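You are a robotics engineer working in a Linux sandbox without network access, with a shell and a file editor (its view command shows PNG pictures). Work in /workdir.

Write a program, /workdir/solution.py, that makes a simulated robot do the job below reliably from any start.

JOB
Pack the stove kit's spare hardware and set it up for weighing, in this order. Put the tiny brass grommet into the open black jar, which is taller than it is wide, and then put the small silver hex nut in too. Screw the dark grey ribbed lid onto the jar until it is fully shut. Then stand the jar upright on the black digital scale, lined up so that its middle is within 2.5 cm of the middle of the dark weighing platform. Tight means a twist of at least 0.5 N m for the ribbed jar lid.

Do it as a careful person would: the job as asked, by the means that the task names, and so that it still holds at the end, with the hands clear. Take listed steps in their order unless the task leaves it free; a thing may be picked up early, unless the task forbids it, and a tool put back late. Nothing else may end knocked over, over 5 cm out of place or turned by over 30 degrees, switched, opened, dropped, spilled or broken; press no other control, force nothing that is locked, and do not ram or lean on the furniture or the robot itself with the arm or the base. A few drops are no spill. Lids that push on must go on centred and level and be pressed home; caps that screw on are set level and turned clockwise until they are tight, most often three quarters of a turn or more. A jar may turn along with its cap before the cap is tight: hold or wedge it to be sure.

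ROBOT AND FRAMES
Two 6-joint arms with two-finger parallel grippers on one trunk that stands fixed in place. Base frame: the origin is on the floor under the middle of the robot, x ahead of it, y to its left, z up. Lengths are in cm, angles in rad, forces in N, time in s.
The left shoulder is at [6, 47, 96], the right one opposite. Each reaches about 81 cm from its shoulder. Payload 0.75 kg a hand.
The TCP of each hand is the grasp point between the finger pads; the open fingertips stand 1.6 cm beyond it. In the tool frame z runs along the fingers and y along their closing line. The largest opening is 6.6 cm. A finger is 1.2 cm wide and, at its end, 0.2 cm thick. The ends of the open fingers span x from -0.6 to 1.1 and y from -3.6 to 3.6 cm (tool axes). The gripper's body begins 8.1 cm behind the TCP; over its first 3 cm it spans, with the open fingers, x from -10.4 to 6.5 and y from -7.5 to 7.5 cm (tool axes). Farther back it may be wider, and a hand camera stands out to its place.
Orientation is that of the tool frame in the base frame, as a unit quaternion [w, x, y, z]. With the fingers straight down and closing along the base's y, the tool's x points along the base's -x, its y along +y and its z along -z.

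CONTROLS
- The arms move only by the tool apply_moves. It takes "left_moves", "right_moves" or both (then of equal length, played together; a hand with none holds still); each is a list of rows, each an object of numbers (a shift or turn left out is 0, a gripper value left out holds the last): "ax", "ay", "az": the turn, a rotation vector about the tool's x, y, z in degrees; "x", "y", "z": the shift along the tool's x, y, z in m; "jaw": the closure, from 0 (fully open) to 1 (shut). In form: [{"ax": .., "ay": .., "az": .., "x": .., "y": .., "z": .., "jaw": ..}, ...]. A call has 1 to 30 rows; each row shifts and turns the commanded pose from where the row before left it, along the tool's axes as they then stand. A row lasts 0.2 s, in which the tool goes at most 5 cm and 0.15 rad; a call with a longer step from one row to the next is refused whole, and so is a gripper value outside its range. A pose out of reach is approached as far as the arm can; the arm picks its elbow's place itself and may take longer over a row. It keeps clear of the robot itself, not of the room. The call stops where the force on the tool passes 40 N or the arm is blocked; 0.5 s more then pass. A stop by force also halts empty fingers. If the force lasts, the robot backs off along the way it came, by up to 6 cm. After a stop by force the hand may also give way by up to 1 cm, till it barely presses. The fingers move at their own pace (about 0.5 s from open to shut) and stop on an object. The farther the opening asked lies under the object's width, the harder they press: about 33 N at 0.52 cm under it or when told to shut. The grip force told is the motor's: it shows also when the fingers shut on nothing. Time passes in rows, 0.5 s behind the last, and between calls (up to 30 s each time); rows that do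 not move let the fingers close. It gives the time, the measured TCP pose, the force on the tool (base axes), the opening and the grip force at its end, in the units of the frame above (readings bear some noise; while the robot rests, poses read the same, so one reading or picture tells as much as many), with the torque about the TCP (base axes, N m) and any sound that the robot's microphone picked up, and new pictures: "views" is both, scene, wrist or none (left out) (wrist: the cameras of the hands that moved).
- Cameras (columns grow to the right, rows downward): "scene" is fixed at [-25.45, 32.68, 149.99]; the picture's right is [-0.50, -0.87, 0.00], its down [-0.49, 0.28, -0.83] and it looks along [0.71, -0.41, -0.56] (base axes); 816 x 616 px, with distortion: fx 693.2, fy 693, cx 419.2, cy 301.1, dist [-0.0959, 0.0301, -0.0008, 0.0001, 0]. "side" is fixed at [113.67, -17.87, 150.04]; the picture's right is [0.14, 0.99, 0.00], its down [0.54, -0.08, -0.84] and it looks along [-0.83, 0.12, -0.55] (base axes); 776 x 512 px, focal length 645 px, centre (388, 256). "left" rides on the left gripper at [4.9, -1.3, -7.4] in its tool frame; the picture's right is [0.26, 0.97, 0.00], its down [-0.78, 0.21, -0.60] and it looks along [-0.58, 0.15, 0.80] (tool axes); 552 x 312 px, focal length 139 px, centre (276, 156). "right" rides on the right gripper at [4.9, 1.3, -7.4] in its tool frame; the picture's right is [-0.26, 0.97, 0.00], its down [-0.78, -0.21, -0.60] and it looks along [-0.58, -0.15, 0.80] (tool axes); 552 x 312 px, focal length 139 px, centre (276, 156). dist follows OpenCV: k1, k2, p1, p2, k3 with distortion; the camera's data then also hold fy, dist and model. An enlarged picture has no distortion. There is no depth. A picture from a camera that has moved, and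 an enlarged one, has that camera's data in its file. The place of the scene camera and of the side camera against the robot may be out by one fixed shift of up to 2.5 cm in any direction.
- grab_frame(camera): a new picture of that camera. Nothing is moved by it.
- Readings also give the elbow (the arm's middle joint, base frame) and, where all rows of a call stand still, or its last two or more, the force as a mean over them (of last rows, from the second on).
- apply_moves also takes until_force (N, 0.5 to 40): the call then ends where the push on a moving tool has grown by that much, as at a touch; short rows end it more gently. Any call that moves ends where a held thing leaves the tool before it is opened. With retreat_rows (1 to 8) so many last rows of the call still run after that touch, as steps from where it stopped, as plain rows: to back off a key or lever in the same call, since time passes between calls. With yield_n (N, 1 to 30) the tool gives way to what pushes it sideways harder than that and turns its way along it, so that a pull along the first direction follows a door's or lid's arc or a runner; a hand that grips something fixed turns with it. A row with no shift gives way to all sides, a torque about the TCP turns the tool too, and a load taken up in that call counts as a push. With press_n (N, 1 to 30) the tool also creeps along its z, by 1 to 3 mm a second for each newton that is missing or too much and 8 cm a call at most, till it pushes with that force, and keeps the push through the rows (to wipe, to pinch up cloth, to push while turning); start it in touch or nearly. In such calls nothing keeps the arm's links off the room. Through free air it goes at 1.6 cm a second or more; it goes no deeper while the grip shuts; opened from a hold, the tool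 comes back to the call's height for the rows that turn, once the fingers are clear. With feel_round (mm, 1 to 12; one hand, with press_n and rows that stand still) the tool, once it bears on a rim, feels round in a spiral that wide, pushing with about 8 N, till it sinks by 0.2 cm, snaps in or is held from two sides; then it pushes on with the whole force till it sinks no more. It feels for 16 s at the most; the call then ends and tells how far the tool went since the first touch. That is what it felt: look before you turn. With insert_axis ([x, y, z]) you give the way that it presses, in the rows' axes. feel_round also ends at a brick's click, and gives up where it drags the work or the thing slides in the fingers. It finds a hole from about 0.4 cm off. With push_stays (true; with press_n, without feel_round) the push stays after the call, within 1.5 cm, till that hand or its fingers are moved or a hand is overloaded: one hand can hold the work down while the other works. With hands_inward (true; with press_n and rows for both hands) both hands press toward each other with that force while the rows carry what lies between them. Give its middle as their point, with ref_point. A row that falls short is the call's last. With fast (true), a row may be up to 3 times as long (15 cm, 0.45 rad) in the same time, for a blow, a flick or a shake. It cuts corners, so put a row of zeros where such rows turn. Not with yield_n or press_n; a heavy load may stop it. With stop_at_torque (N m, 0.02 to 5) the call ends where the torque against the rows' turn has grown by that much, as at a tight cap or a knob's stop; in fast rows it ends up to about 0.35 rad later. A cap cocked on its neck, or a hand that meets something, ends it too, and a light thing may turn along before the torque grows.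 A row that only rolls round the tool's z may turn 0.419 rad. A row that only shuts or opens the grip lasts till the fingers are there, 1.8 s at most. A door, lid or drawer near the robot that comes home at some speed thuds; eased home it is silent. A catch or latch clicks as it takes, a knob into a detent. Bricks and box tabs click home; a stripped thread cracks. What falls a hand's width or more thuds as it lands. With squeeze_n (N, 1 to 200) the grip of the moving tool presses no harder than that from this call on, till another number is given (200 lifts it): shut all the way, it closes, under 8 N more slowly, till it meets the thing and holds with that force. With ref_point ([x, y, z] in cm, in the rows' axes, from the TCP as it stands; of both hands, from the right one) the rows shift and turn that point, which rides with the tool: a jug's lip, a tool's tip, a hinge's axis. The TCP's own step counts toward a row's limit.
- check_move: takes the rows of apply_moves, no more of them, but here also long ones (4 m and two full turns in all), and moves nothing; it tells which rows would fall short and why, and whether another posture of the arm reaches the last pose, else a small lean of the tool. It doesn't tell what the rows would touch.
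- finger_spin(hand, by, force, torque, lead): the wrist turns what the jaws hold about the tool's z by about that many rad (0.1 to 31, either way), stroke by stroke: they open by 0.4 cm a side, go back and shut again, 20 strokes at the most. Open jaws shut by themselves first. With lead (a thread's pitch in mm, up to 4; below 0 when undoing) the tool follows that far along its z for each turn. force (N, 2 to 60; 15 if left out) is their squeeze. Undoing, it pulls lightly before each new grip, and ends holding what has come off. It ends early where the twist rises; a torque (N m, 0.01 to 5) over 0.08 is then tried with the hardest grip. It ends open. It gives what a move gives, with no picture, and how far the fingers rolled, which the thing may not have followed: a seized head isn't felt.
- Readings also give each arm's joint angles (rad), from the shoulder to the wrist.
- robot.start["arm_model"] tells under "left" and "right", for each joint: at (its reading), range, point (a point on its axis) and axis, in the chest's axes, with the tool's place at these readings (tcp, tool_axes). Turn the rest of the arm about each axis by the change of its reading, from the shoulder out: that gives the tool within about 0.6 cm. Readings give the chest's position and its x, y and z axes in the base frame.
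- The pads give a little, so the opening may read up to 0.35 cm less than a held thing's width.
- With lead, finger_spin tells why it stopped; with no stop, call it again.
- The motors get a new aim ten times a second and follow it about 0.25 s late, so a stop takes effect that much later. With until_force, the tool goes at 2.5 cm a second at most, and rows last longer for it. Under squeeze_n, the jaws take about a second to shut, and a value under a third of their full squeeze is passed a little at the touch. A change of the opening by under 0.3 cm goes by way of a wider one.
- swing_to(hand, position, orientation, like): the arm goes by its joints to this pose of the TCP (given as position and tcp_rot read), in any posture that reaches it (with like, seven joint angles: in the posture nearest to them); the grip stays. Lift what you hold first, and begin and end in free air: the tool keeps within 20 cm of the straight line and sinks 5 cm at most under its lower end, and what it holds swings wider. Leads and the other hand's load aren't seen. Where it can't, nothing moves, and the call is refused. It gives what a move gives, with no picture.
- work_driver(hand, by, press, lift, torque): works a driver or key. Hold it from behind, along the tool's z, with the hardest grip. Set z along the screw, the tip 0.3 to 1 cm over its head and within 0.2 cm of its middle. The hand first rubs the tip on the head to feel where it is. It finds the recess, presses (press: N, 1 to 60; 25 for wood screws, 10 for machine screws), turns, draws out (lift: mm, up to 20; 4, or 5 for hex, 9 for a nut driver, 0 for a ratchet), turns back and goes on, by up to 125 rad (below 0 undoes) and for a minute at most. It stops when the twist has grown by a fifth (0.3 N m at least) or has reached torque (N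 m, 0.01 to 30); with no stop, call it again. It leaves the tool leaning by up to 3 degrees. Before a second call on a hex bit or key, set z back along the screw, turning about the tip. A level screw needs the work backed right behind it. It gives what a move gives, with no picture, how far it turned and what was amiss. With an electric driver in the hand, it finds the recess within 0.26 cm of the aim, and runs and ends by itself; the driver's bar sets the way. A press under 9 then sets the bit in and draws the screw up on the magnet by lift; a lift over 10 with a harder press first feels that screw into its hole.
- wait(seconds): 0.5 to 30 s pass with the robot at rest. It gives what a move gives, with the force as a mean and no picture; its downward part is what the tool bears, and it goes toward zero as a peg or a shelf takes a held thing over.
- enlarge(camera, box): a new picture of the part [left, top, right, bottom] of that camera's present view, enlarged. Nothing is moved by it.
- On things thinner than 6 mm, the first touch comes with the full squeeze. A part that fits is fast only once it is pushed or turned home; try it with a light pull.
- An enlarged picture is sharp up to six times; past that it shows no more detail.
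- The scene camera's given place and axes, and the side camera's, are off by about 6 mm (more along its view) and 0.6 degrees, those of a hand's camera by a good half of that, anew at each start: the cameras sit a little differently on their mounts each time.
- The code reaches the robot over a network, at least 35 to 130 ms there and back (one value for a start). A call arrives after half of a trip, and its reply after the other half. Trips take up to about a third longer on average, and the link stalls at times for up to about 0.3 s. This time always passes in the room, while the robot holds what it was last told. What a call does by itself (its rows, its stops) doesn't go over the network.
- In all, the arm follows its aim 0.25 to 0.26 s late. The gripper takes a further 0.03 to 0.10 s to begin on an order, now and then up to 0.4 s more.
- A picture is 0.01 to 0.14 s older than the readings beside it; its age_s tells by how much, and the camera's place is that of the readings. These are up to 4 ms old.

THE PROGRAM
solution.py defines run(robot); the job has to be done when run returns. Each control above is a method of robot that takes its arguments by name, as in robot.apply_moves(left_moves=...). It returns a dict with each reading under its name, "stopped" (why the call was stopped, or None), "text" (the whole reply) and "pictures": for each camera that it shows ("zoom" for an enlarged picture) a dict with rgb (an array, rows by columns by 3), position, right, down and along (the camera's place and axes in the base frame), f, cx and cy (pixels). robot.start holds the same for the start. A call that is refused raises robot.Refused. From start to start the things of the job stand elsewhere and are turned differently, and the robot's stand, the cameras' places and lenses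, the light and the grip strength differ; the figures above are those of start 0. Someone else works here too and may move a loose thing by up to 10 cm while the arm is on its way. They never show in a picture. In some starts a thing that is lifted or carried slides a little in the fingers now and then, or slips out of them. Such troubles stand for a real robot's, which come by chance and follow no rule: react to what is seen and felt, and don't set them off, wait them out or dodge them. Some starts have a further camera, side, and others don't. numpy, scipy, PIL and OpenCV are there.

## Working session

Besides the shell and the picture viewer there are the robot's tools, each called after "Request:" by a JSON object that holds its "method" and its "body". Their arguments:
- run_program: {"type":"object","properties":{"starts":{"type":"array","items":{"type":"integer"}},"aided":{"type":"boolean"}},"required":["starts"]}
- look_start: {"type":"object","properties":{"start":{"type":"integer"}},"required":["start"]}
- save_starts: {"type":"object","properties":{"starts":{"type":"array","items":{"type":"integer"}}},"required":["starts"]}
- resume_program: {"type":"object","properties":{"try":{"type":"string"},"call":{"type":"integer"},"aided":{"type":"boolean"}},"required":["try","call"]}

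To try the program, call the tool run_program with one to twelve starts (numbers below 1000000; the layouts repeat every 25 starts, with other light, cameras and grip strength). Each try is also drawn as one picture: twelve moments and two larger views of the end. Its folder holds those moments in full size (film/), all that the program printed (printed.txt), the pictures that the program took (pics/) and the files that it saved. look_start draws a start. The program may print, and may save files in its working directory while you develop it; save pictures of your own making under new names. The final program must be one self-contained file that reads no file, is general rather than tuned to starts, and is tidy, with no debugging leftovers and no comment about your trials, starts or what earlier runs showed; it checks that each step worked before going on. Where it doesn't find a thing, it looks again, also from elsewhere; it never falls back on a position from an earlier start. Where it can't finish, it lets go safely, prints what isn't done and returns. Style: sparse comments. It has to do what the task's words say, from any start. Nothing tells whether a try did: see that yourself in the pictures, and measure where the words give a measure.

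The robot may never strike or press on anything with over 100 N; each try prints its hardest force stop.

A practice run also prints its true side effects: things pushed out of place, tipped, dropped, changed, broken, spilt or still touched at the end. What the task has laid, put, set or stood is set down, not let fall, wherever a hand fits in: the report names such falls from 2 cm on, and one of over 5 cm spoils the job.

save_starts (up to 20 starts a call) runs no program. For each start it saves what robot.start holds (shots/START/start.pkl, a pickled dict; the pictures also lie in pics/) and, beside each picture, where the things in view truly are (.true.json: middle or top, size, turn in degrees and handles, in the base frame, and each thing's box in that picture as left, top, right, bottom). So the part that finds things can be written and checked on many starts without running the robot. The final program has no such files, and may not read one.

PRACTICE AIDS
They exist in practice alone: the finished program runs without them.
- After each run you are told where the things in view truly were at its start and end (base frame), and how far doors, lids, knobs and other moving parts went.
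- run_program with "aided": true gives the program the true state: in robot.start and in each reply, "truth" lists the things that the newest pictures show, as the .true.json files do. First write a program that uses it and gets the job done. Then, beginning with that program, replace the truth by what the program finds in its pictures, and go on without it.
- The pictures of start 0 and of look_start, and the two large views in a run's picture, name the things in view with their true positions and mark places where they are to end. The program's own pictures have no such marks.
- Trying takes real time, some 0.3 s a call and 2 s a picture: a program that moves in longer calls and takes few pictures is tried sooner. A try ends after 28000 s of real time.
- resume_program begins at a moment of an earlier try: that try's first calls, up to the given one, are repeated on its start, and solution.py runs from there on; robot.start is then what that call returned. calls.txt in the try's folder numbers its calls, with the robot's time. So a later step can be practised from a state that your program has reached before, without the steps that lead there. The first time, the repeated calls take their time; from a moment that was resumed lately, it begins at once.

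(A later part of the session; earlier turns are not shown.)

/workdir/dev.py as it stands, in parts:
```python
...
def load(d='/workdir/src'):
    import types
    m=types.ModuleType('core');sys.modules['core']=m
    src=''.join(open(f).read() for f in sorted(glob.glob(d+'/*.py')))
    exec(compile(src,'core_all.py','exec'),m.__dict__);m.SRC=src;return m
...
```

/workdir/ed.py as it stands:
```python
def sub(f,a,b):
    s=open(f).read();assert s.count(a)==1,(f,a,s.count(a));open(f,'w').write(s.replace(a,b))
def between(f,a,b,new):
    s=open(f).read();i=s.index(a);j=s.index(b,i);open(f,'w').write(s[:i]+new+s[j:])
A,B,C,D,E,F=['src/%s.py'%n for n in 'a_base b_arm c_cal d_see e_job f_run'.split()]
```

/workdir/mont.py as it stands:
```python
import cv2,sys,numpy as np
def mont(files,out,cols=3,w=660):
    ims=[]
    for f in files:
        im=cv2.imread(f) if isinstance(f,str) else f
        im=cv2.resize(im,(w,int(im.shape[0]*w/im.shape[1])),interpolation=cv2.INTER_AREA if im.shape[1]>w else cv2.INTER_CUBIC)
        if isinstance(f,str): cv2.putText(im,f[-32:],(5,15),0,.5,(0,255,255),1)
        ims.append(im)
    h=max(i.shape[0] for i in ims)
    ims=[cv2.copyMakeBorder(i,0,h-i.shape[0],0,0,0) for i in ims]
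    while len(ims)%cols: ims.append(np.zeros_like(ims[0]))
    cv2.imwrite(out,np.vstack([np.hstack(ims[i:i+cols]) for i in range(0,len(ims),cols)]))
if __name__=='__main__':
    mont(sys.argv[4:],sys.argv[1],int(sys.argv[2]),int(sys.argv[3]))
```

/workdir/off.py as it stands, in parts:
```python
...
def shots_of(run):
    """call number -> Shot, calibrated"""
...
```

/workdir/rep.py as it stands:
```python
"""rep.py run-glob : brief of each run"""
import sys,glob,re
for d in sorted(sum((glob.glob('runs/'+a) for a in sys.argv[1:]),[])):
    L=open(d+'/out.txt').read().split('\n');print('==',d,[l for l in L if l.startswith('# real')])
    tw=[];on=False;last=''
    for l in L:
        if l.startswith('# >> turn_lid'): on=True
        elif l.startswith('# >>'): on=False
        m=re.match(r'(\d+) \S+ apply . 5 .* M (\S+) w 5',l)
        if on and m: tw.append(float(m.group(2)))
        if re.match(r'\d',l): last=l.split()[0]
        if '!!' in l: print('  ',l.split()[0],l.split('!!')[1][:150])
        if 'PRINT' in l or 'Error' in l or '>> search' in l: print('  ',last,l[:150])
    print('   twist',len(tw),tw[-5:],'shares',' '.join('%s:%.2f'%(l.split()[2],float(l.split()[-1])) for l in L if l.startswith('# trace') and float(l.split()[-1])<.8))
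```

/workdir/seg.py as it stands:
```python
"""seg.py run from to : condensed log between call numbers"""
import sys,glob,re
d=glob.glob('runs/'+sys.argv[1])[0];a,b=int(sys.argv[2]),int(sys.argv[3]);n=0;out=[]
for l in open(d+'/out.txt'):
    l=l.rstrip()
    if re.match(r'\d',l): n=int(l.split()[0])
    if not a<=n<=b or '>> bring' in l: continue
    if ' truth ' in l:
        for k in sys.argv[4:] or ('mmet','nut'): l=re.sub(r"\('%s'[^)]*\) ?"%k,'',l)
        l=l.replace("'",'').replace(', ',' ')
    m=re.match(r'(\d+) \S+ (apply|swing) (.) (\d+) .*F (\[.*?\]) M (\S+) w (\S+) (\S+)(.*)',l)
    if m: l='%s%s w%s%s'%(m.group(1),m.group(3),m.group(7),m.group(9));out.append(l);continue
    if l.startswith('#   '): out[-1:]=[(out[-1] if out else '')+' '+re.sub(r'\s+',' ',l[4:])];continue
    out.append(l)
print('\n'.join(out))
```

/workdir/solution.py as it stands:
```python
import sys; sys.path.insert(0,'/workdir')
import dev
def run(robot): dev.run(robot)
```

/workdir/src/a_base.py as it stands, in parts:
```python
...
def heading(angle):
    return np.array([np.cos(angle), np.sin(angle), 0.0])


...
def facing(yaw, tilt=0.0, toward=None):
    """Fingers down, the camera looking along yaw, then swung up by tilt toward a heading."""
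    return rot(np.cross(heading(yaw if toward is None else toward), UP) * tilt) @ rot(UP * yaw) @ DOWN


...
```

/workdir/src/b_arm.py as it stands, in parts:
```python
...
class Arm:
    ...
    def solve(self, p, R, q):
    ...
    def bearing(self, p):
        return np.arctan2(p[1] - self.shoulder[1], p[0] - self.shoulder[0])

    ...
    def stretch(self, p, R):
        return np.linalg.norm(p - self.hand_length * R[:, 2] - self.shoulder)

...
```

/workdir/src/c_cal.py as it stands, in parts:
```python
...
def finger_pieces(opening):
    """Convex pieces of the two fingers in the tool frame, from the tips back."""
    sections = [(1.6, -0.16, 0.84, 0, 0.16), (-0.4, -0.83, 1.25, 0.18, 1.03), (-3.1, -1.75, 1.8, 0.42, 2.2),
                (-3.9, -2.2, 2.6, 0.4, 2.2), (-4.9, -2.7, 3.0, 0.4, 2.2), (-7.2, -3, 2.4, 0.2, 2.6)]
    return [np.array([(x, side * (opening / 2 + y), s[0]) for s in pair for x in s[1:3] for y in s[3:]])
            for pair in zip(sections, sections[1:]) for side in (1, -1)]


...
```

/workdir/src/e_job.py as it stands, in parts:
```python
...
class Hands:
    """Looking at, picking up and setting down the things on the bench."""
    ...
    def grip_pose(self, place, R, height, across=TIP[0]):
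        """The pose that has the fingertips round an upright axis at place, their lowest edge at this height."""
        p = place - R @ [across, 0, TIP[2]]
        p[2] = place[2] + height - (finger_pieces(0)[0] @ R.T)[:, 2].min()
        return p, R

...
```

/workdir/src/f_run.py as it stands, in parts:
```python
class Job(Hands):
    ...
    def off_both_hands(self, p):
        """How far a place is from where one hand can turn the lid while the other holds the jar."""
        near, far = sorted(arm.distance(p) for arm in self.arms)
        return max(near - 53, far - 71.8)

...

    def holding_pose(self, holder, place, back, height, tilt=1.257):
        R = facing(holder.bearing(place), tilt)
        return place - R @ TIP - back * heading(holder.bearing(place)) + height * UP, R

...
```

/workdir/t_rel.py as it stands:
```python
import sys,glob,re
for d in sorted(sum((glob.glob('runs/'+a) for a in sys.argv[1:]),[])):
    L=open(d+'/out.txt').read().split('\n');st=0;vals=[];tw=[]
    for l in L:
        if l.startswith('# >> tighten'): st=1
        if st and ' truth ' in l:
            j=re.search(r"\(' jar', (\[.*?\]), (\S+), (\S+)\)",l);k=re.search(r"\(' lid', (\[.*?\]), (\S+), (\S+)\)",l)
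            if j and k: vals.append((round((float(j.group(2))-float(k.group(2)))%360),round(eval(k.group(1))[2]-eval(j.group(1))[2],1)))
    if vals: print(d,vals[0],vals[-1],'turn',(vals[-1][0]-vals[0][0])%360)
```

```bash
cd /workdir && ls runs | tail -30 | tr '\n' ' '; diff <(sed -n '/def holding_pose/,/def look_at_scale/p' runs/021_start1/core_all.py) <(sed -n '/def holding_pose/,/def look_at_scale/p' runs/023_start1/core_all.py); python rep.py '021*' | grep -v twist; cat t_hold.py; cat pic.py
```

```text
019_start15 019_start16 019_start17 019_start18 019_start19 019_start2 019_start24 019_start7 020_start1 021_start1 021_start12 021_start26 021_start37 021_start40 021_start43 021_start48 021_start51 021_start54 021_start62 022_start12 023_start1 023_start12 023_start40 023_start41 023_start42 023_start44 023_start45 023_start46 023_start47 023_start51 9a10
>         self.holder = holder, holder.aim
18c19
<         holder.move(self.holding_pose(holder, place, 3.5, 4.6), pace=1.5)
---
>         holder.move(self.holding_pose(holder, place, 3.5, 4.55), pace=1.5)
20c21
<         holder.move(self.holding_pose(holder, place, -0.55, 4.6), pace=1.2, free=False)
---
>         holder.move(self.holding_pose(holder, place, -1.2, 4.55), pace=1.2, free=False)
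25c26,30
<     def leave_jar(self, holder, parked):
---
>     def leave_jar(self):
>         """Takes the turning hand and then the holding hand off the jar."""
>         holder, parked = self.holder
>         self.other(holder).jaws(OPEN)
>         self.rise(self.other(holder))
29,31c34,36
<             place = np.r_[p[:2], self.bench]
<             holder.move((p - 5 * heading(holder.bearing(p)) + UP, R), pace=1.5, free=False)
<             holder.move(self.holding_pose(holder, place, 10, 16, 1.53), pace=2.5)
---
>             if p[2] < self.bench + 12:
>                 holder.move((p - 5.5 * heading(holder.bearing(p)) + UP, R), pace=1.5, free=False)
>                 holder.move(self.holding_pose(holder, np.r_[p[:2], self.bench], 10, 16, 1.53), pace=2.5)
32a38,43
>         self.holder = None
> 
>     def recover(self):
>         if self.holder:
>             self.leave_jar()
>         super().recover()
42c53
<         way_in, drag, slips = [pose(0.15, 1.5)], None, []
---
>         way_in, drag = [pose(0.15, 1.5)], None
53c64,67
<                 if twists[-1] > self.TIGHT:
---
>                 slipping = len(twists) > 1 and 0.35 < twists[-2] > twists[-1] - 0.05
>                 if twists[-1] > self.TIGHT or slipping:
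>                     if max(twists) < self.TIGHT_ENOUGH:
>                         raise Trouble("the jar slips in the holding hand")
55,61d68
<                 if len(twists) > 1 and 0.35 < twists[-2] > twists[-1] - 0.08:
<                     slips.append(max(twists))
<                     break
<             if len(slips) > 1:
<                 if max(slips) < self.TIGHT_ENOUGH:
<                     raise Trouble("the jar slips in the holding hand")
<                 return
64c71
<             way_in = [pose(angle, 0.55), pose(0.15, 0.55)]
---
>             way_in = [pose(-0.65, 0.55), pose(0.15, 0.55)]
76,85c83,87
<         parked = holder.aim
<         try:
<             self.hold_jar(holder)
<             if not self.lid_is_level(arm, yaw):
<                 raise Trouble("the lid isn't level on the held jar")
<             self.turn_lid(arm, yaw)
<         finally:
<             arm.jaws(OPEN)
<             arm.move(self.in_reach(arm, *self.grip_pose(jar.p, arm.goal[1], 10.3, 0)), pace=1.2, free=False)
<             self.leave_jar(holder, parked)
---
>         self.hold_jar(holder)
>         if not self.lid_is_level(arm, yaw):
>             raise Trouble("the lid isn't level on the held jar")
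>         self.turn_lid(arm, yaw)
>         self.leave_jar()
89c91
<     def look_at_scale(self, arm):
---
>     def look_at_scale(self):
== runs/021_start1 ['# real 592.945']
   217  stopped in row 1 (right hand): the held thing left the tool; the commanded pose is now the measured one
   218 # PRINT Trouble: the left arm was stopped (stopped in row 1 (right hand): the held thing left the tool; the commanded pose is now the measured one).
   221 # PRINT Trouble: the right arm can't reach [ 30.6  -6.  103.1].
   222 # PRINT Trouble: the right arm can't reach [ 30.6  -6.  103.1].
   222 # PRINT Trouble: the right arm can't reach [ 30.6  -6.  103.1].
   222 # PRINT Trouble: the right arm can't reach [ 30.6  -6.  103.1].
   222 # PRINT Trouble: the right arm can't reach [ 30.6  -6.  103.1].
   222 # PRINT Trouble: the right arm can't reach [ 30.6  -6.  103.1].
   222 # PRINT Trouble: the right arm can't reach [ 30.6  -6.  103.1].
   223 # PRINT Trouble: the right arm can't reach [ 30.6  -6.  103.1].
   223 # PRINT Trouble: the right arm can't reach [ 30.6  -6.  103.1].
   223 # PRINT Trouble: the right arm can't reach [ 30.6  -6.  103.1].
   223 # PRINT Trouble: the right arm can't reach [ 30.6  -6.  103.1].
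   223 # PRINT Trouble: the right arm can't reach [ 30.6  -6.  103.1].
   223 # PRINT Trouble: the right arm can't reach [ 30.6  -6.  103.1].
   223 # PRINT Trouble: the right arm can't reach [ 30.6  -6.  103.1].
   223 # PRINT Trouble: the right arm can't reach [ 30.6  -6.  103.1].
   223 # PRINT Not done: screwing the lid tight; standing the jar on the scale.
== runs/021_start12 ['# real 857.157']
   59  stopped in row 5 (left hand): the held thing left the tool; the commanded pose is now the measured one
   60 # PRINT Trouble: the left arm was stopped (stopped in row 5 (left hand): the held thing left the tool; the commanded pose is now the measured one).
   262 # PRINT Trouble: the platform isn't under the jar.
   268  stops so far: 1, the hardest at 40 N stopped in row 4 (left hand): the force on the tool passed its limit at 40 N (the readings are from after the st
   269  stops so far: 1, the hardest at 40 N
   269 # PRINT Trouble: the left arm was stopped (stopped in row 4 (left hand): the force on the tool passed its limit at 40 N (the readings are from after t
   270  stops so far: 1, the hardest at 40 N
   271  stops so far: 1, the hardest at 40 N
   272  stops so far: 1, the hardest at 40 N
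   273  stops so far: 1, the hardest at 40 N
   274  stops so far: 1, the hardest at 40 N
   275  stops so far: 1, the hardest at 40 N
   276  stops so far: 1, the hardest at 40 N
   277  stops so far: 1, the hardest at 40 N
   278  stops so far: 1, the hardest at 40 N
   279  stops so far: 1, the hardest at 40 N
   280  stops so far: 1, the hardest at 40 N
   280 # PRINT Trouble: the closed jar doesn't come to rest.
   281  stops so far: 1, the hardest at 40 N
   282  stops so far: 1, the hardest at 40 N
   283  stops so far: 1, the hardest at 40 N
   284  stops so far: 1, the hardest at 40 N
   285  stops so far: 1, the hardest at 40 N
   286  stops so far: 1, the hardest at 40 N
   287  stops so far: 1, the hardest at 40 N
   288  stops so far: 1, the hardest at 40 N
   289  stops so far: 1, the hardest at 40 N
   289 # PRINT Trouble: the closed jar doesn't come to rest.
   290  stops so far: 1, the hardest at 40 N
   291  stops so far: 1, the hardest at 40 N
   293  stops so far: 1, the hardest at 40 N
   295  stops so far: 1, the hardest at 40 N
   297  stops so far: 1, the hardest at 40 N
   299  stops so far: 1, the hardest at 40 N
   301  stops so far: 1, the hardest at 40 N
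   302  stops so far: 1, the hardest at 40 N
   304  stops so far: 1, the hardest at 40 N
   306  stops so far: 1, the hardest at 40 N
   307 # PRINT Trouble: the scale wasn't found.
   308  stops so far: 1, the hardest at 40 N
   309  stops so far: 1, the hardest at 40 N
   310  stops so far: 1, the hardest at 40 N
   311  stops so far: 1, the hardest at 40 N
   312  stops so far: 1, the hardest at 40 N
   313  stops so far: 1, the hardest at 40 N
   314  stops so far: 1, the hardest at 40 N
   315  stops so far: 1, the hardest at 40 N
   315 # PRINT Trouble: the closed jar doesn't come to rest.
   316  stops so far: 1, the hardest at 40 N
   317  stops so far: 1, the hardest at 40 N
   318  stops so far: 1, the hardest at 40 N
   319  stops so far: 1, the hardest at 40 N
   320  stops so far: 1, the hardest at 40 N
   321  stops so far: 1, the hardest at 40 N
   322  stops so far: 1, the hardest at 40 N
   323  stops so far: 1, the hardest at 40 N
   323 # PRINT Trouble: the closed jar doesn't come to rest.
   324  stops so far: 1, the hardest at 40 N
   325  stops so far: 1, the hardest at 40 N
   326  stops so far: 1, the hardest at 40 N
   327  stops so far: 1, the hardest at 40 N
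   328  stops so far: 1, the hardest at 40 N
   329  stops so far: 1, the hardest at 40 N
   330  stops so far: 1, the hardest at 40 N
   331  stops so far: 1, the hardest at 40 N
   331 # PRINT Trouble: the closed jar doesn't come to rest.
   332  stops so far: 1, the hardest at 40 N
   333  stops so far: 1, the hardest at 40 N
   334  stops so far: 1, the hardest at 40 N
   334 # PRINT Not done: standing the jar on the scale.
== runs/021_start26 ['# real 598.103']
   240 # PRINT The job is done.
== runs/021_start37 ['# real 625.005']
   241 # PRINT The job is done.
== runs/021_start40 ['# real 626.588']
   257 # PRINT The job is done.
== runs/021_start43 ['# real 674.91']
   253 # PRINT The job is done.
== runs/021_start48 ['# real 679.696']
   259 # PRINT The job is done.
== runs/021_start51 ['# real 555.939']
   91  heard: thud stopped in row 15 (left hand): the held thing left the tool; the commanded pose is now the measured one
   92 # PRINT Trouble: the left arm was stopped (stopped in row 15 (left hand): the held thing left the tool; the commanded pose is now the measured one).
   94 # >> search nut
   96 # PRINT Trouble: the nut lies on the bench.
   226  left hand out of reach, approached as far as the arm can: row 1 (row 1: the arm can't take that pose from this posture; short by 0.0 cm and 0.052 rad
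   227 # PRINT Trouble: the left arm was stopped (out of reach).
   230 # PRINT Trouble: the right arm can't reach [ 30.4  -5.8 103.2].
   230 # PRINT Trouble: the right arm can't reach [ 30.4  -5.8 103.2].
   230 # PRINT Trouble: the right arm can't reach [ 30.4  -5.8 103.2].
   230 # PRINT Trouble: the right arm can't reach [ 30.4  -5.8 103.2].
   230 # PRINT Trouble: the right arm can't reach [ 30.4  -5.8 103.2].
   230 # PRINT Trouble: the right arm can't reach [ 30.4  -5.8 103.2].
   230 # PRINT Trouble: the right arm can't reach [ 30.4  -5.8 103.2].
   231 # PRINT Trouble: the right arm can't reach [ 30.4  -5.8 103.2].
   231 # PRINT Trouble: the right arm can't reach [ 30.4  -5.8 103.2].
   231 # PRINT Trouble: the right arm can't reach [ 30.4  -5.8 103.2].
   231 # PRINT Trouble: the right arm can't reach [ 30.4  -5.8 103.2].
   231 # PRINT Trouble: the right arm can't reach [ 30.4  -5.8 103.2].
   231 # PRINT Trouble: the right arm can't reach [ 30.4  -5.8 103.2].
   231 # PRINT Trouble: the right arm can't reach [ 30.4  -5.8 103.2].
   231 # PRINT Trouble: the right arm can't reach [ 30.4  -5.8 103.2].
   231 # PRINT Not done: screwing the lid tight; standing the jar on the scale.
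== runs/021_start54 ['# real 607.887']
   244 # PRINT The job is done.
== runs/021_start62 ['# real 696.642']
   266 # PRINT The job is done.
from off import *
job,S=shots_of('016_start3')
for h in job.arms:
  for r in (46,48,52,58,72):
    place=h.shoulder*[1,1,0]+r*heading(-1.1*h.side)+job.bench*UP
    out=[]
    for a in ((12,16,1.53),(6.5,6,1.257),(-.55,4.6,1.257)):
        try: q=h.solve(*job.holding_pose(h,place,*a),np.array([h.bearing(place)*h.axes[0,2],.1,2.2,0,-.7,0]));out.append(str(q))
        except Trouble: out.append('-----------------')
    print(r,*out)
"""pic.py run n n n ... : pictures of these call numbers (from log.pkl), brightened"""
import sys,pickle,cv2,numpy as np,glob,re
from mont import mont
ims=[];run=None
for a in sys.argv[1:]:
    if not a.isdigit():
        run=glob.glob('runs/'+a)[0];start,log,extra=pickle.load(open(run+'/log.pkl','rb'))
        base=int(re.search(r'^(\d+) ',open(run+'/out.txt').read(),re.M).group(1));first=[i for i,e in enumerate(log) if 'left_position' in e['r'] or 'truth' in e['r']][0];base-=first+1;continue
    e=log[int(a)-base-1];P=e['r']['pictures'];im=list(P.values())[0]['rgb']
    im=np.clip((im/255.)**.65*255,0,255).astype(np.uint8)[...,::-1].copy();cv2.putText(im,run[5:]+' '+a,(5,15),0,.5,(0,255,255),1);ims.append(im)
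mont(ims,'v/a.png',min(3,len(ims)) if len(ims)!=4 else 2,552)
```

```bash
cd /workdir && ls runs/023_start1 runs/023_start1/film runs/023_start47/film; python seg.py 023_start47 158 200; python seg.py 023_start1 156 168; python seg.py 021_start1 150 218 | tail -45
```

```text
runs/023_start1:
calls.txt
core_all.py
cp_1.pkl
cp_2.pkl
cp_3.pkl
cp_4.pkl
cp_5.pkl
cp_6.pkl
film
film.png
log.pkl
out.txt
pics
printed.txt
solution.py

runs/023_start1/film:
00_0s.png
01_29s.png
02_46s.png
03_98s.png
04_129s.png
05_160s.png
06_191s.png
07_237s.png
08_296s.png
09_371s.png
10_438s.png
11_545s.png

runs/023_start47/film:
00_0s.png
01_18s.png
02_49s.png
03_102s.png
04_130s.png
05_154s.png
06_193s.png
07_230s.png
08_290s.png
09_339s.png
10_425s.png
11_473s.png
158l w6.61 miss [-0.01 0.01 0.12] 0.004 h 12.481 q5 1.307
159 truth ( jar [32.2 17.9 89.8] 21.0 0) ( lid [32.2 17.9 93.4] -88.0 0)
# cand closed jar [31.4 18. ] 0.87 [49.4 15. ] 0.60
# trace 160 [0.303 0.023 0.132] 0.887
161l w6.61 miss [-0.09 -0. -0.12] 0.01 h 12.024 q5 1.281
# >> hold_jar right
162r w6.58
163r w6.58
164r w6.58 miss [0.09 0.11 0.07] 0.006 h 6.71 q5 -0.393 settled [0.09 0.11 0.07] 0.006
165 truth ( jar [32.2 17.9 89.8] 21.0 0) ( lid [32.2 17.9 93.4] -88.0 0)
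# trace 166 [-0.076  0.07   0.183] 0.798
167r w6.58 miss [-0.14 -0.01 -0.28] 0.007 h 5.793 q5 -0.356
168r w6.58 settled [ 0.04 -0.04 0.04] 0.003
169r w6.58 miss [-0.06 -0.03 -0.26] 0.005 h 5.774 q5 -0.225 settled [-0.06 -0.03 -0.26] 0.005
170r w5.34
# >> lid_is_level left 1.194
171l w6.61 miss [-0.06 -0.03 -0.12] 0.008 h 12.024 q5 1.283
172 truth ( jar [32.3 17.8 89.8] 21.0 0) ( lid [32.3 17.8 93.4] -88.0 0)
# trace 173 [ 0.086 -0.01   0.201] 0.603
# trace 173 [-0.003 -0.006  0.213  0.004 -0.004] 0.844
# >> turn_lid left 1.194
174l w6.61 miss [-0.07 -0.01 -0.31] 0.006 h 9.01 q5 1.19
175l w6.61
176l w6.61
177l w6.61 settled [-0.1 -0.1 -0.18] 0.004
178l w5.49
179l w5.49 miss [-0.11 -0.08 -0.42] 0.01 h 8.82 q5 1.185
180l w5.49 miss [-0.09 -0.05 -0.42] 0.008 h 8.819 q5 1.185
181l w5.49 miss [-0.11 -0.02 -0.42] 0.012 h 8.82 q5 1.183
182l w5.49 miss [-0.12 -0.02 -0.42] 0.012 h 8.82 q5 1.183
183l w5.49 miss [-0.12 -0.02 -0.42] 0.01 h 8.82 q5 1.183
184l w6.3
185l w6.31 miss [-0.07 -0.02 -0.23] 0.004 h 8.933 q5 1.19 settled [-0.07 -0.02 -0.23] 0.004
186l w5.42
187l w5.42 miss [-0.11 -0.02 -0.5 ] 0.013 h 8.898 q5 1.183
188l w5.42 miss [-0.11 -0.02 -0.5 ] 0.014 h 8.898 q5 1.183
189l w5.42 miss [-0.12 -0.02 -0.5 ] 0.011 h 8.898 q5 1.183
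190l w5.42 miss [-0.11 -0.03 -0.47] 0.012 h 8.869 q5 1.182
191l w5.42 miss [-0.11 -0.02 -0.47] 0.014 h 8.869 q5 1.182
192l w6.33
193l w6.36 miss [-0.05 -0.09 -0.21] 0.004 h 8.912 q5 1.196 settled [-0.05 -0.09 -0.21] 0.004
194l w5.45
195l w5.45 miss [-0.14 -0.05 -0.5 ] 0.016 h 8.898 q5 1.183
196l w5.45 miss [-0.13 -0.05 -0.47] 0.017 h 8.869 q5 1.182
197l w5.45 miss [-0.11 -0.03 -0.47] 0.012 h 8.869 q5 1.182
198l w5.45 miss [-0.17 -0.02 -0.47] 0.016 h 8.87 q5 1.18
199l w5.45 miss [-0.15 -0.03 -0.41] 0.014 h 8.813 q5 1.178
200l w6.35
157r w6.62 miss [-0.16 0.04 0.04] 0.005 h 5.353 q5 -0.489
158r w6.62 settled [-0.03 0.06 0.15] 0.005
159r w6.62 miss [ 0.07 -0.17 -0.16] 0.002 h 5.555 q5 -0.375 settled [ 0.07 -0.17 -0.16] 0.002
160r w5.34
# >> lid_is_level left 1.131
161l w6.64 miss [-0.05 -0.09 -0.16] 0.003 h 12.062 q5 1.447
162 truth ( jar [33.2 11.7 89.9] 14.0 0) ( lid [33.2 11.7 93.5] -96.0 0)
# trace 163 [-0.113  0.053  0.234] 0.548
# trace 163 [-0.013 -0.008  0.247  0.005 -0.011] 0.706
# >> turn_lid left 1.131
164l w6.64 miss [-0.13 -0.11 -0.37] 0.01 h 9.07 q5 1.346
165l w6.57
166l w6.57
167l w6.6 settled [-0.11 -0.11 -0.38] 0.007
168l w5.5
176l w5.51 miss [-0.02 -0. -0.15] 0.009 h 8.548 q5 1.339
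177l w5.51 miss [ 0. 0.02 -0.24] 0.009 h 8.638 q5 1.339
178l w5.51 miss [ 0. 0.03 -0.24] 0.007 h 8.638 q5 1.339
179l w5.51 miss [ 0. 0.03 -0.24] 0.008 h 8.638 q5 1.339
180l w6.26
181l w6.26 miss [ 0.05 0.12 -0.02] 0.004 h 8.72 q5 1.349 settled [ 0.05 0.12 -0.02] 0.004
182l w5.46
183l w5.46 miss [-0.01 0.19 -0.23] 0.009 h 8.633 q5 1.34
184l w5.46 miss [-0.04 0.12 -0.18] 0.008 h 8.575 q5 1.339
185l w5.46 miss [-0.01 0.08 -0.12] 0.01 h 8.517 q5 1.339
186l w5.46 miss [-0.01 0.08 -0.21] 0.011 h 8.607 q5 1.339
187l w5.46 miss [ 0.02 0.04 -0.15] 0.009 h 8.548 q5 1.339
188l w6.34
189l w6.34 miss [-0.04 0.03 0.04] 0.001 h 8.662 q5 1.347 settled [-0.04 0.03 0.04] 0.001
190l w5.44
191l w5.44 miss [-0.08 0.07 -0.17] 0.007 h 8.575 q5 1.34
192l w5.44 miss [-0.02 0.05 -0.21] 0.01 h 8.606 q5 1.34
193l w5.44 miss [ 0.01 0.02 -0.15] 0.007 h 8.548 q5 1.339
194l w5.44 miss [ 0.01 0.02 -0.15] 0.012 h 8.548 q5 1.339
195l w5.44 miss [ 0. 0.02 -0.15] 0.01 h 8.548 q5 1.339
196l w6.28
197l w6.28 miss [-0.01 -0.02 0.04] 0.005 h 8.664 q5 1.346 settled [-0.01 -0.02 0.04] 0.005
198l w5.49
199l w5.49 miss [-0.07 -0.02 -0.26] 0.006 h 8.664 q5 1.344
200l w5.49 miss [-0.07 -0.02 -0.26] 0.006 h 8.664 q5 1.344
201l w5.49 miss [-0.09 0.01 -0.26] 0.006 h 8.664 q5 1.342
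202l w5.49 miss [-0.06 -0.03 -0.3 ] 0.006 h 8.696 q5 1.342
203l w5.49 miss [-0.03 -0.01 -0.3 ] 0.006 h 8.696 q5 1.342
204l w6.28
205l w6.28 miss [-0.08 0.01 -0.11] 0.004 h 8.81 q5 1.349 settled [-0.08 0.01 -0.11] 0.004
206l w5.53
207l w5.53 miss [-0.06 0.04 -0.35] 0.007 h 8.752 q5 1.346
208l w5.53 miss [-0.1 0.02 -0.32] 0.013 h 8.723 q5 1.344
209l w5.53 miss [-0.07 0.05 -0.32] 0.038 h 8.723 q5 1.344
210l w5.53 miss [-0.16 0.02 -0.32] 0.052 h 8.723 q5 1.342
211l w5.53 miss [-0.44 -0.33 -0.3 ] 0.03 h 8.696 q5 1.342
212l w6.32
213l w6.32 miss [ 0.01 -0.1 0.15] 0.003 h 8.55 q5 1.34 settled [ 0.01 -0.1 0.15] 0.003
214l w5.45
215l w5.45 miss [-0.25 -0.34 -0.12] 0.037 h 8.519 q5 1.344
216l w5.45 miss [-0.67 -0.72 -0.15] 0.023 h 8.549 q5 1.347
217l w6.58 !! stopped in row 1 (right hand): the held thing left the tool; the commanded pose is now the measured one
218l w6.58
# PRINT Trouble: the left arm was stopped (stopped in row 1 (right hand): the held thing left the tool; the commanded pose is now the measured one).
# >> recover
```

```bash
cd /workdir && python - <<'E'
import cv2,numpy as np
ims=[cv2.imread(p) for p in ('runs/023_start1/film/08_296s.png','runs/023_start47/film/09_339s.png')]
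print([i.shape for i in ims])
cv2.imwrite('v/a.png',np.vstack(ims))
E
```

```text
[(400, 640, 3), (400, 640, 3)]
```

View /workdir/v/a.png

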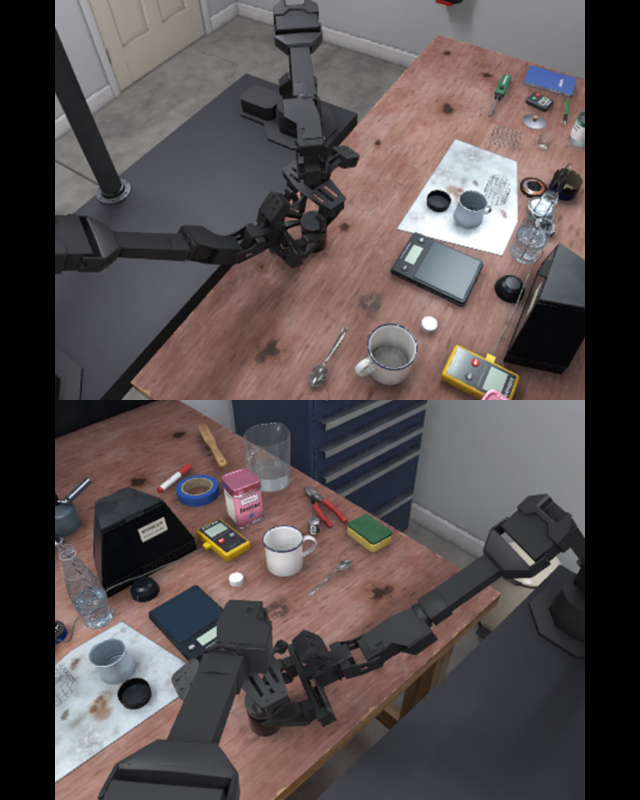

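```bash
cd /workdir && cat > t_two.py <<'E'
import dev,numpy as np
C=dev.load()
from scipy.spatial import ConvexHull
def sd(hull,pts): return (pts@hull.equations[:,:3].T+hull.equations[:,3]).max(1).min()
def dense(piece,n=7):
    a=piece.reshape(2,2,2,3);t=np.linspace(0,1,n);W=np.stack([1-t,t],1)
    return np.einsum('ia,jb,kc,abcd->ijkd',np.stack([1-np.linspace(0,1,15),np.linspace(0,1,15)],1),W,W,a).reshape(-1,3)
boxes=[((-3, 2.5), (-7.5, 7.5), (-10.3, -7.3)), ((4.4, 6.8), (-2.7, 2.7), (-9.1, -6.7)),((-10.4, -3), (-2.1, 2.1), (-16, -10))]
B=[np.stack(np.meshgrid(*b,indexing='ij'),-1).reshape(-1,3) for b in boxes]
def clear(depth,H,tilt,ang,tip,op,across=0):
    R=C.facing(0,tilt);p=-R@C.TIP+depth*np.array([1,0,0])+H*C.UP
    hf=[ConvexHull(p+q@R.T) for q in C.finger_pieces(5.35)];hb=[ConvexHull(p+q@R.T) for q in B]
    P,Q=C.Hands.grip_pose(None,np.zeros(3),C.facing(ang),tip,across)
    f=np.vstack([P+dense(q)@Q.T for q in C.finger_pieces(op)[:6]]);b=np.vstack([P+dense(q,15)@Q.T for q in B])
    return min(sd(h,f) for h in hf),min(sd(h,b) for h in hb),min((p+q@R.T)[:,2].min() for q in B)
if __name__=='__main__':
  A=np.arange(0.6,-1.01,-0.15);print(' '*30,A)
  for depth,H,tilt in ((.55,4.6,1.257),(1.2,4.55,1.257),(.9,4.55,1.257),(.9,4.3,1.257),(.9,4.0,1.2),(1.2,3.5,1.15)):
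    print(depth,H,tilt,'floor',clear(depth,H,tilt,0,7,5.5)[2])
    for tip,op in ((6.9,5.5),(7.1,6.3),(7.65,6.3)):
        r=np.array([clear(depth,H,tilt,a,tip,op) for a in A]);print('   ',tip,op,'fingers          ',r[:,0])
    print('    body                     ',np.array([clear(depth,H,tilt,a,7,5.5)[1] for a in A]))
E
python t_two.py
```

```text
                               [ 0.6   0.45  0.3   0.15 -0.   -0.15 -0.3  -0.45 -0.6  -0.75 -0.9 ]
0.55 4.6 1.257 floor 0.979379980283376
    6.9 5.5 fingers           [0.35 0.33 0.28 0.33 0.58 0.33 0.28 0.33 0.35 0.41 0.54]
    7.1 6.3 fingers           [0.21 0.19 0.18 0.45 0.74 0.45 0.18 0.19 0.21 0.29 0.4 ]
    7.65 6.3 fingers           [0.45 0.38 0.62 0.89 1.19 0.89 0.62 0.38 0.45 0.46 0.61]
    body                      [0.24 0.09 0.1  0.25 0.57 0.25 0.1  0.09 0.24 0.56 0.49]
1.2 4.55 1.257 floor 0.9293799802833762
    6.9 5.5 fingers           [0.25 0.19 0.2  0.15 0.24 0.15 0.2  0.19 0.25 0.32 0.45]
    7.1 6.3 fingers           [0.09 0.03 0.01 0.1  0.4  0.1  0.01 0.03 0.09 0.17 0.28]
    7.65 6.3 fingers           [0.29 0.26 0.27 0.55 0.84 0.55 0.27 0.26 0.29 0.37 0.45]
    body                      [-0.39 -0.54 -0.54 -0.38 -0.07 -0.38 -0.54 -0.54 -0.39  0.27 -0.04]
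0.9 4.55 1.257 floor 0.9293799802833762
    6.9 5.5 fingers           [0.3  0.25 0.24 0.17 0.42 0.17 0.24 0.25 0.3  0.37 0.5 ]
    7.1 6.3 fingers           [0.15 0.12 0.06 0.28 0.58 0.28 0.06 0.12 0.15 0.24 0.36]
    7.65 6.3 fingers           [0.37 0.32 0.45 0.73 1.02 0.73 0.45 0.32 0.37 0.41 0.54]
    body                      [-0.1  -0.26 -0.25 -0.09  0.22 -0.09 -0.25 -0.26 -0.1   0.44  0.23]
0.9 4.3 1.257 floor 0.6793799802833762
    6.9 5.5 fingers           [0.38 0.36 0.31 0.36 0.62 0.36 0.31 0.36 0.38 0.45 0.58]
    7.1 6.3 fingers           [0.24 0.23 0.21 0.48 0.78 0.48 0.21 0.23 0.24 0.33 0.43]
    7.65 6.3 fingers           [0.49 0.41 0.65 0.93 1.22 0.93 0.65 0.41 0.49 0.49 0.62]
    body                      [-0.18 -0.33 -0.33 -0.17  0.14 -0.17 -0.33 -0.33 -0.18  0.36  0.23]
0.9 4.0 1.2 floor 0.9493153033694206
    6.9 5.5 fingers           [0.4  0.4  0.34 0.4  0.68 0.4  0.34 0.4  0.4  0.47 0.59]
    7.1 6.3 fingers           [0.25 0.24 0.22 0.52 0.83 0.52 0.22 0.24 0.25 0.31 0.4 ]
    7.65 6.3 fingers           [0.49 0.43 0.64 0.94 1.25 0.94 0.64 0.43 0.49 0.51 0.59]
    body                      [-0.59 -0.94 -0.94 -0.79 -0.54 -0.79 -0.94 -0.94 -0.59  0.03 -0.06]
1.2 3.5 1.15 floor 0.9574801476451209
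    6.9 5.5 fingers           [0.43 0.38 0.37 0.39 0.68 0.39 0.37 0.38 0.43 0.47 0.46]
    7.1 6.3 fingers           [0.22 0.21 0.18 0.49 0.82 0.49 0.18 0.21 0.22 0.29 0.28]
    7.65 6.3 fingers           [0.42 0.38 0.58 0.89 1.22 0.89 0.58 0.38 0.42 0.45 0.44]
    body                      [-0.97 -1.61 -1.63 -1.43 -1.32 -1.43 -1.63 -1.61 -0.97 -0.49 -0.51]
```

```bash
cd /workdir && python - <<'E'
from t_two import *
A=np.arange(0.15,-0.7,-0.1)
for depth,H,tilt in ((.55,4.6,1.257),(.7,4.5,1.27),(.8,4.55,1.28),(.8,4.45,1.27),(.9,4.6,1.29)):
    r=[min(clear(depth,H,tilt,a,tip,op)[0] for a in A) for tip,op in ((6.9,5.5),(7.65,6.3))]
    print(depth,H,tilt,'floor %.2f'%clear(depth,H,tilt,0,7,5.5)[2],np.array(r),'%.2f'%clear(depth,H,tilt,.15,7.1,6.3)[0],'body %.2f'%min(clear(depth,H,tilt,a,7,5.5)[1] for a in A))
E
python rep.py '019*' '021*' | grep -E "==|twist" | cut -c1-60 | paste - - | cut -c1-120; python t_rel.py '019*' '021*'
for d in runs/019* runs/021* runs/023*; do echo -n "$d "; sed -n '/>> hold_jar/,/>> lid_is_level/p' $d/out.txt | grep -E "apply . 2 " | sed -E 's/.* w /w /' | tr '\n' ' '; echo; done
```

```text
0.55 4.6 1.257 floor 0.98 [0.26 0.38] 0.45 body 0.08
0.7 4.5 1.27 floor 0.75 [0.29 0.42] 0.49 body 0.04
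0.8 4.55 1.28 floor 0.70 [0.27 0.39] 0.42 body 0.06
0.8 4.45 1.27 floor 0.70 [0.28 0.4 ] 0.47 body -0.07
0.9 4.6 1.29 floor 0.65 [0.22 0.39] 0.35 body 0.08
== runs/019_start0 ['# real 681.543']	   twist 29 [0.09, 0.11, 0.22, 0.55, 0.87] shares 155:0.74 1
== runs/019_start1 ['# real 345.834']	   twist 0 [] shares 79:0.15 89:0.15 98:0.15 107:0.15 116:0.
== runs/019_start12 ['# real 694.232']	   twist 31 [0.21, 0.27, 0.49, 0.74, 0.88] shares 161:0.67 2
== runs/019_start13 ['# real 694.024']	   twist 30 [0.1, 0.27, 0.3, 0.73, 0.99] shares 173:0.62 229
== runs/019_start15 ['# real 686.416']	   twist 29 [0.12, 0.04, 0.25, 0.47, 0.9] shares 84:0.00 175
== runs/019_start16 ['# real 770.526']	   twist 31 [0.17, 0.5, 0.49, 0.7, 0.88] shares 85:0.00 145:
== runs/019_start17 ['# real 723.267']	   twist 29 [0.13, -0.01, 0.21, 0.65, 0.93] shares 182:0.65 
== runs/019_start18 ['# real 689.509']	   twist 30 [0.07, 0.13, 0.49, 0.79, 0.81] shares 153:0.62 2
== runs/019_start19 ['# real 655.868']	   twist 29 [0.14, 0.05, 0.22, 0.62, 0.88] shares 163:0.64 2
== runs/019_start2 ['# real 735.837']	   twist 31 [0.14, 0.45, 0.65, 0.53, 0.76] shares 71:0.79 88
== runs/019_start24 ['# real 742.408']	   twist 29 [0.17, 0.0, 0.4, 0.55, 0.86] shares 191:0.67 253
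== runs/019_start7 ['# real 730.541']	   twist 30 [0.03, 0.06, 0.42, 0.77, 0.62] shares 180:0.78 1
== runs/021_start1 ['# real 592.945']	   twist 32 [0.54, 0.79, 0.43, 0.47, 0.14] shares 160:0.60 1
== runs/021_start12 ['# real 857.157']	   twist 31 [0.21, 0.36, 0.49, 0.77, 0.9] shares 66:0.68 70:
== runs/021_start26 ['# real 598.103']	   twist 29 [0.11, 0.09, 0.29, 0.59, 0.86] shares 158:0.62 2
== runs/021_start37 ['# real 625.005']	   twist 31 [0.26, 0.51, 0.44, 0.77, 1.08] shares 154:0.59 2
== runs/021_start40 ['# real 626.588']	   twist 29 [0.04, -0.01, 0.2, 0.53, 0.81] shares 147:0.78 1
== runs/021_start43 ['# real 674.91']	   twist 29 [0.12, 0.04, 0.27, 0.57, 0.91] shares 167:0.62 2
== runs/021_start48 ['# real 679.696']	   twist 29 [0.12, 0.08, 0.27, 0.55, 0.82] shares 174:0.60 2
== runs/021_start51 ['# real 555.939']	   twist 29 [0.08, 0.01, 0.27, 0.55, 0.83] shares 179:0.59
== runs/021_start54 ['# real 607.887']	   twist 30 [0.08, 0.21, 0.49, 0.81, 1.02] shares 158:0.60 1
== runs/021_start62 ['# real 696.642']	   twist 30 [0.05, 0.25, 0.23, 0.6, 0.82] shares 179:0.65 24
runs/019_start0 (199, 3.6) (98, 3.3) turn 259
runs/019_start12 (182, 3.6) (83, 3.3) turn 261
runs/019_start13 (79, 3.6) (343, 3.3) turn 264
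runs/019_start15 (262, 3.6) (163, 3.3) turn 261
runs/019_start16 (171, 3.6) (72, 3.3) turn 261
runs/019_start17 (18, 3.6) (280, 3.3) turn 262
runs/019_start18 (69, 3.6) (331, 3.3) turn 262
runs/019_start19 (54, 3.6) (314, 3.3) turn 260
runs/019_start2 (35, 3.6) (298, 3.3) turn 263
runs/019_start24 (109, 3.6) (9, 3.3) turn 260
runs/019_start7 (156, 3.6) (57, 3.3) turn 261
runs/021_start1 (110, 3.6) (110, 3.5) turn 0
runs/021_start12 (182, 3.6) (321, -1.3) turn 139
runs/021_start26 (107, 3.6) (8, 3.3) turn 261
runs/021_start37 (182, 3.6) (87, 3.3) turn 265
runs/021_start40 (260, 3.6) (161, 3.3) turn 261
runs/021_start43 (68, 3.6) (329, 3.3) turn 261
runs/021_start48 (7, 3.6) (265, 3.3) turn 258
runs/021_start51 (102, 3.6) (102, 3.6) turn 0
runs/021_start54 (327, 3.6) (232, 3.3) turn 265
runs/021_start62 (184, 3.6) (84, 3.3) turn 260
runs/019_start0 w 6.61 0.0 w 5.31 33.2 
runs/019_start1 
runs/019_start12 w 6.6 0.1 w 5.46 26.4 
runs/019_start13 w 6.62 0.1 w 5.47 31.3 
runs/019_start15 w 6.59 0.0 w 5.49 30.9 
runs/019_start16 w 6.6 0.0 w 5.51 27.4 w 6.61 0.0 w 5.4 26.4 
runs/019_start17 w 6.6 0.0 w 5.43 32.7 
runs/019_start18 w 6.64 0.1 w 5.45 32.8 
runs/019_start19 w 6.6 0.0 w 5.39 30.1 
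runs/019_start2 w 6.61 0.1 w 5.51 33.2 w 6.61 0.0 w 5.32 33.2 
runs/019_start24 w 6.6 0.1 w 5.41 28.7 
runs/019_start7 w 6.6 0.1 w 5.48 29.9 
runs/021_start1 w 6.62 0.1 w 5.46 25.1 
runs/021_start12 w 6.6 0.1 w 5.48 25.9 
runs/021_start26 w 6.59 0.1 w 5.46 27.9 
runs/021_start37 w 6.62 0.1 w 5.49 32.9 
runs/021_start40 w 6.61 0.1 w 5.49 33.3 
runs/021_start43 w 6.6 0.1 w 5.48 33.2 
runs/021_start48 w 6.61 0.1 w 5.42 23.4 
runs/021_start51 w 6.6 0.2 w 5.49 28.1 
runs/021_start54 w 6.6 0.0 w 5.3 27.9 
runs/021_start62 w 6.59 0.0 w 5.45 26.8 
runs/023_start1 w 6.62 0.1 w 5.34 25.2 w 6.6 0.1 w 5.44 24.9 w 6.62 0.0 w 5.27 24.6 
runs/023_start12 w 6.6 0.1 w 5.43 26.3 w 6.61 0.1 w 5.34 25.5 
runs/023_start40 w 6.61 0.1 w 5.38 33.1 
runs/023_start41 w 6.65 0.1 w 5.48 32.7 
runs/023_start42 w 6.6 0.0 w 5.33 32.9 
runs/023_start44 w 6.6 0.1 w 5.35 27.0 w 6.61 0.1 w 5.23 26.4 
runs/023_start45 w 6.59 0.0 w 5.4 32.4 
runs/023_start46 w 6.6 0.2 w 5.39 33.4 
runs/023_start47 w 6.58 0.1 w 5.34 32.7 w 6.61 0.1 w 5.24 32.8 
runs/023_start51 w 6.6 0.2 w 5.37 28.0 
```

```bash
cd /workdir && python - <<'E'
from ed import *
sub(F,"height, tilt=1.257)","height, tilt=1.265)")
sub(F,"place, -1.2, 4.55)","place, -0.65, 4.55)")
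sub(F,"far - 71.8","far - 72.2")
E
grep -n "1.265\|0.65, 4.55\|72.2" src/f_run.py; python - <<'E'
import os;os.chdir('/workdir')
from off import *
job,S=shots_of('016_start3')
for h in job.arms:
  for r in (46,52,72.2,73.2,74):
    place=h.shoulder*[1,1,0]+r*heading(-1.1*h.side)+job.bench*UP
    out=[]
    for a in ((12,16,1.53),(6.5,6,1.265),(-.65,4.55,1.265)):
        try: q=h.solve(*job.holding_pose(h,place,*a),np.array([h.bearing(place)*h.axes[0,2],.1,2.2,0,-.7,0]));out.append(str(q))
        except Trouble: out.append('-----------------')
    print(r,*out,h.stretch(*job.holding_pose(h,place,*a)))
E
```

```text
79:        return max(near - 53, far - 72.2)
137:    def holding_pose(self, holder, place, back, height, tilt=1.265):
157:        holder.move(self.holding_pose(holder, place, -0.65, 4.55), pace=1.2, free=False)
46 [ 1.1  -0.44  2.85 -0.07 -0.76 -0.11] [ 1.1   0.01  2.69 -0.07 -0.78 -0.11] [ 1.1   0.22  2.44 -0.07 -0.74 -0.11] 26.198033433475196
52 [ 1.1  -0.21  2.67 -0.07 -0.8  -0.11] [ 1.1   0.14  2.48 -0.07 -0.7  -0.11] [ 1.1   0.34  2.21 -0.07 -0.63 -0.11] 32.190943975633516
72.2 [ 1.1   0.34  1.92 -0.07 -0.6  -0.11] [ 1.1   0.6   1.64 -0.07 -0.32 -0.11] [ 1.1   0.83  1.24 -0.07 -0.15 -0.11] 52.37900914349224
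73.2 [ 1.1   0.37  1.88 -0.07 -0.59 -0.11] [ 1.1   0.63  1.59 -0.07 -0.3  -0.11] [ 1.1   0.87  1.18 -0.07 -0.12 -0.11] 53.37865289824068
74 [ 1.1   0.39  1.84 -0.07 -0.57 -0.11] [ 1.1   0.65  1.55 -0.07 -0.28 -0.11] [ 1.1   0.9   1.12 -0.07 -0.09 -0.11] 54.17837736894959
46 [ 1.1  -0.45  2.86  0.06 -0.83 -0.03] [ 1.1   0.01  2.69  0.06 -0.85 -0.03] [ 1.1   0.22  2.44  0.06 -0.81 -0.03] 26.207177401115114
52 [ 1.1  -0.21  2.67  0.06 -0.88 -0.03] [ 1.1   0.14  2.48  0.06 -0.77 -0.03] [ 1.1   0.33  2.22  0.06 -0.71 -0.03] 32.20012195564473
72.2 [ 1.1   0.33  1.92  0.06 -0.68 -0.03] [ 1.1   0.59  1.65  0.06 -0.4  -0.03] [ 1.1   0.83  1.25  0.06 -0.23 -0.03] 52.38824231570294
73.2 [ 1.1   0.36  1.88  0.06 -0.66 -0.03] [ 1.1   0.62  1.6   0.06 -0.37 -0.03] [ 1.1   0.86  1.18  0.06 -0.19 -0.03] 53.38788767782089
74 [ 1.1   0.38  1.85  0.06 -0.65 -0.03] [ 1.1   0.64  1.56  0.06 -0.35 -0.03] [ 1.1   0.89  1.12  0.06 -0.17 -0.03] 54.18761339011222
```

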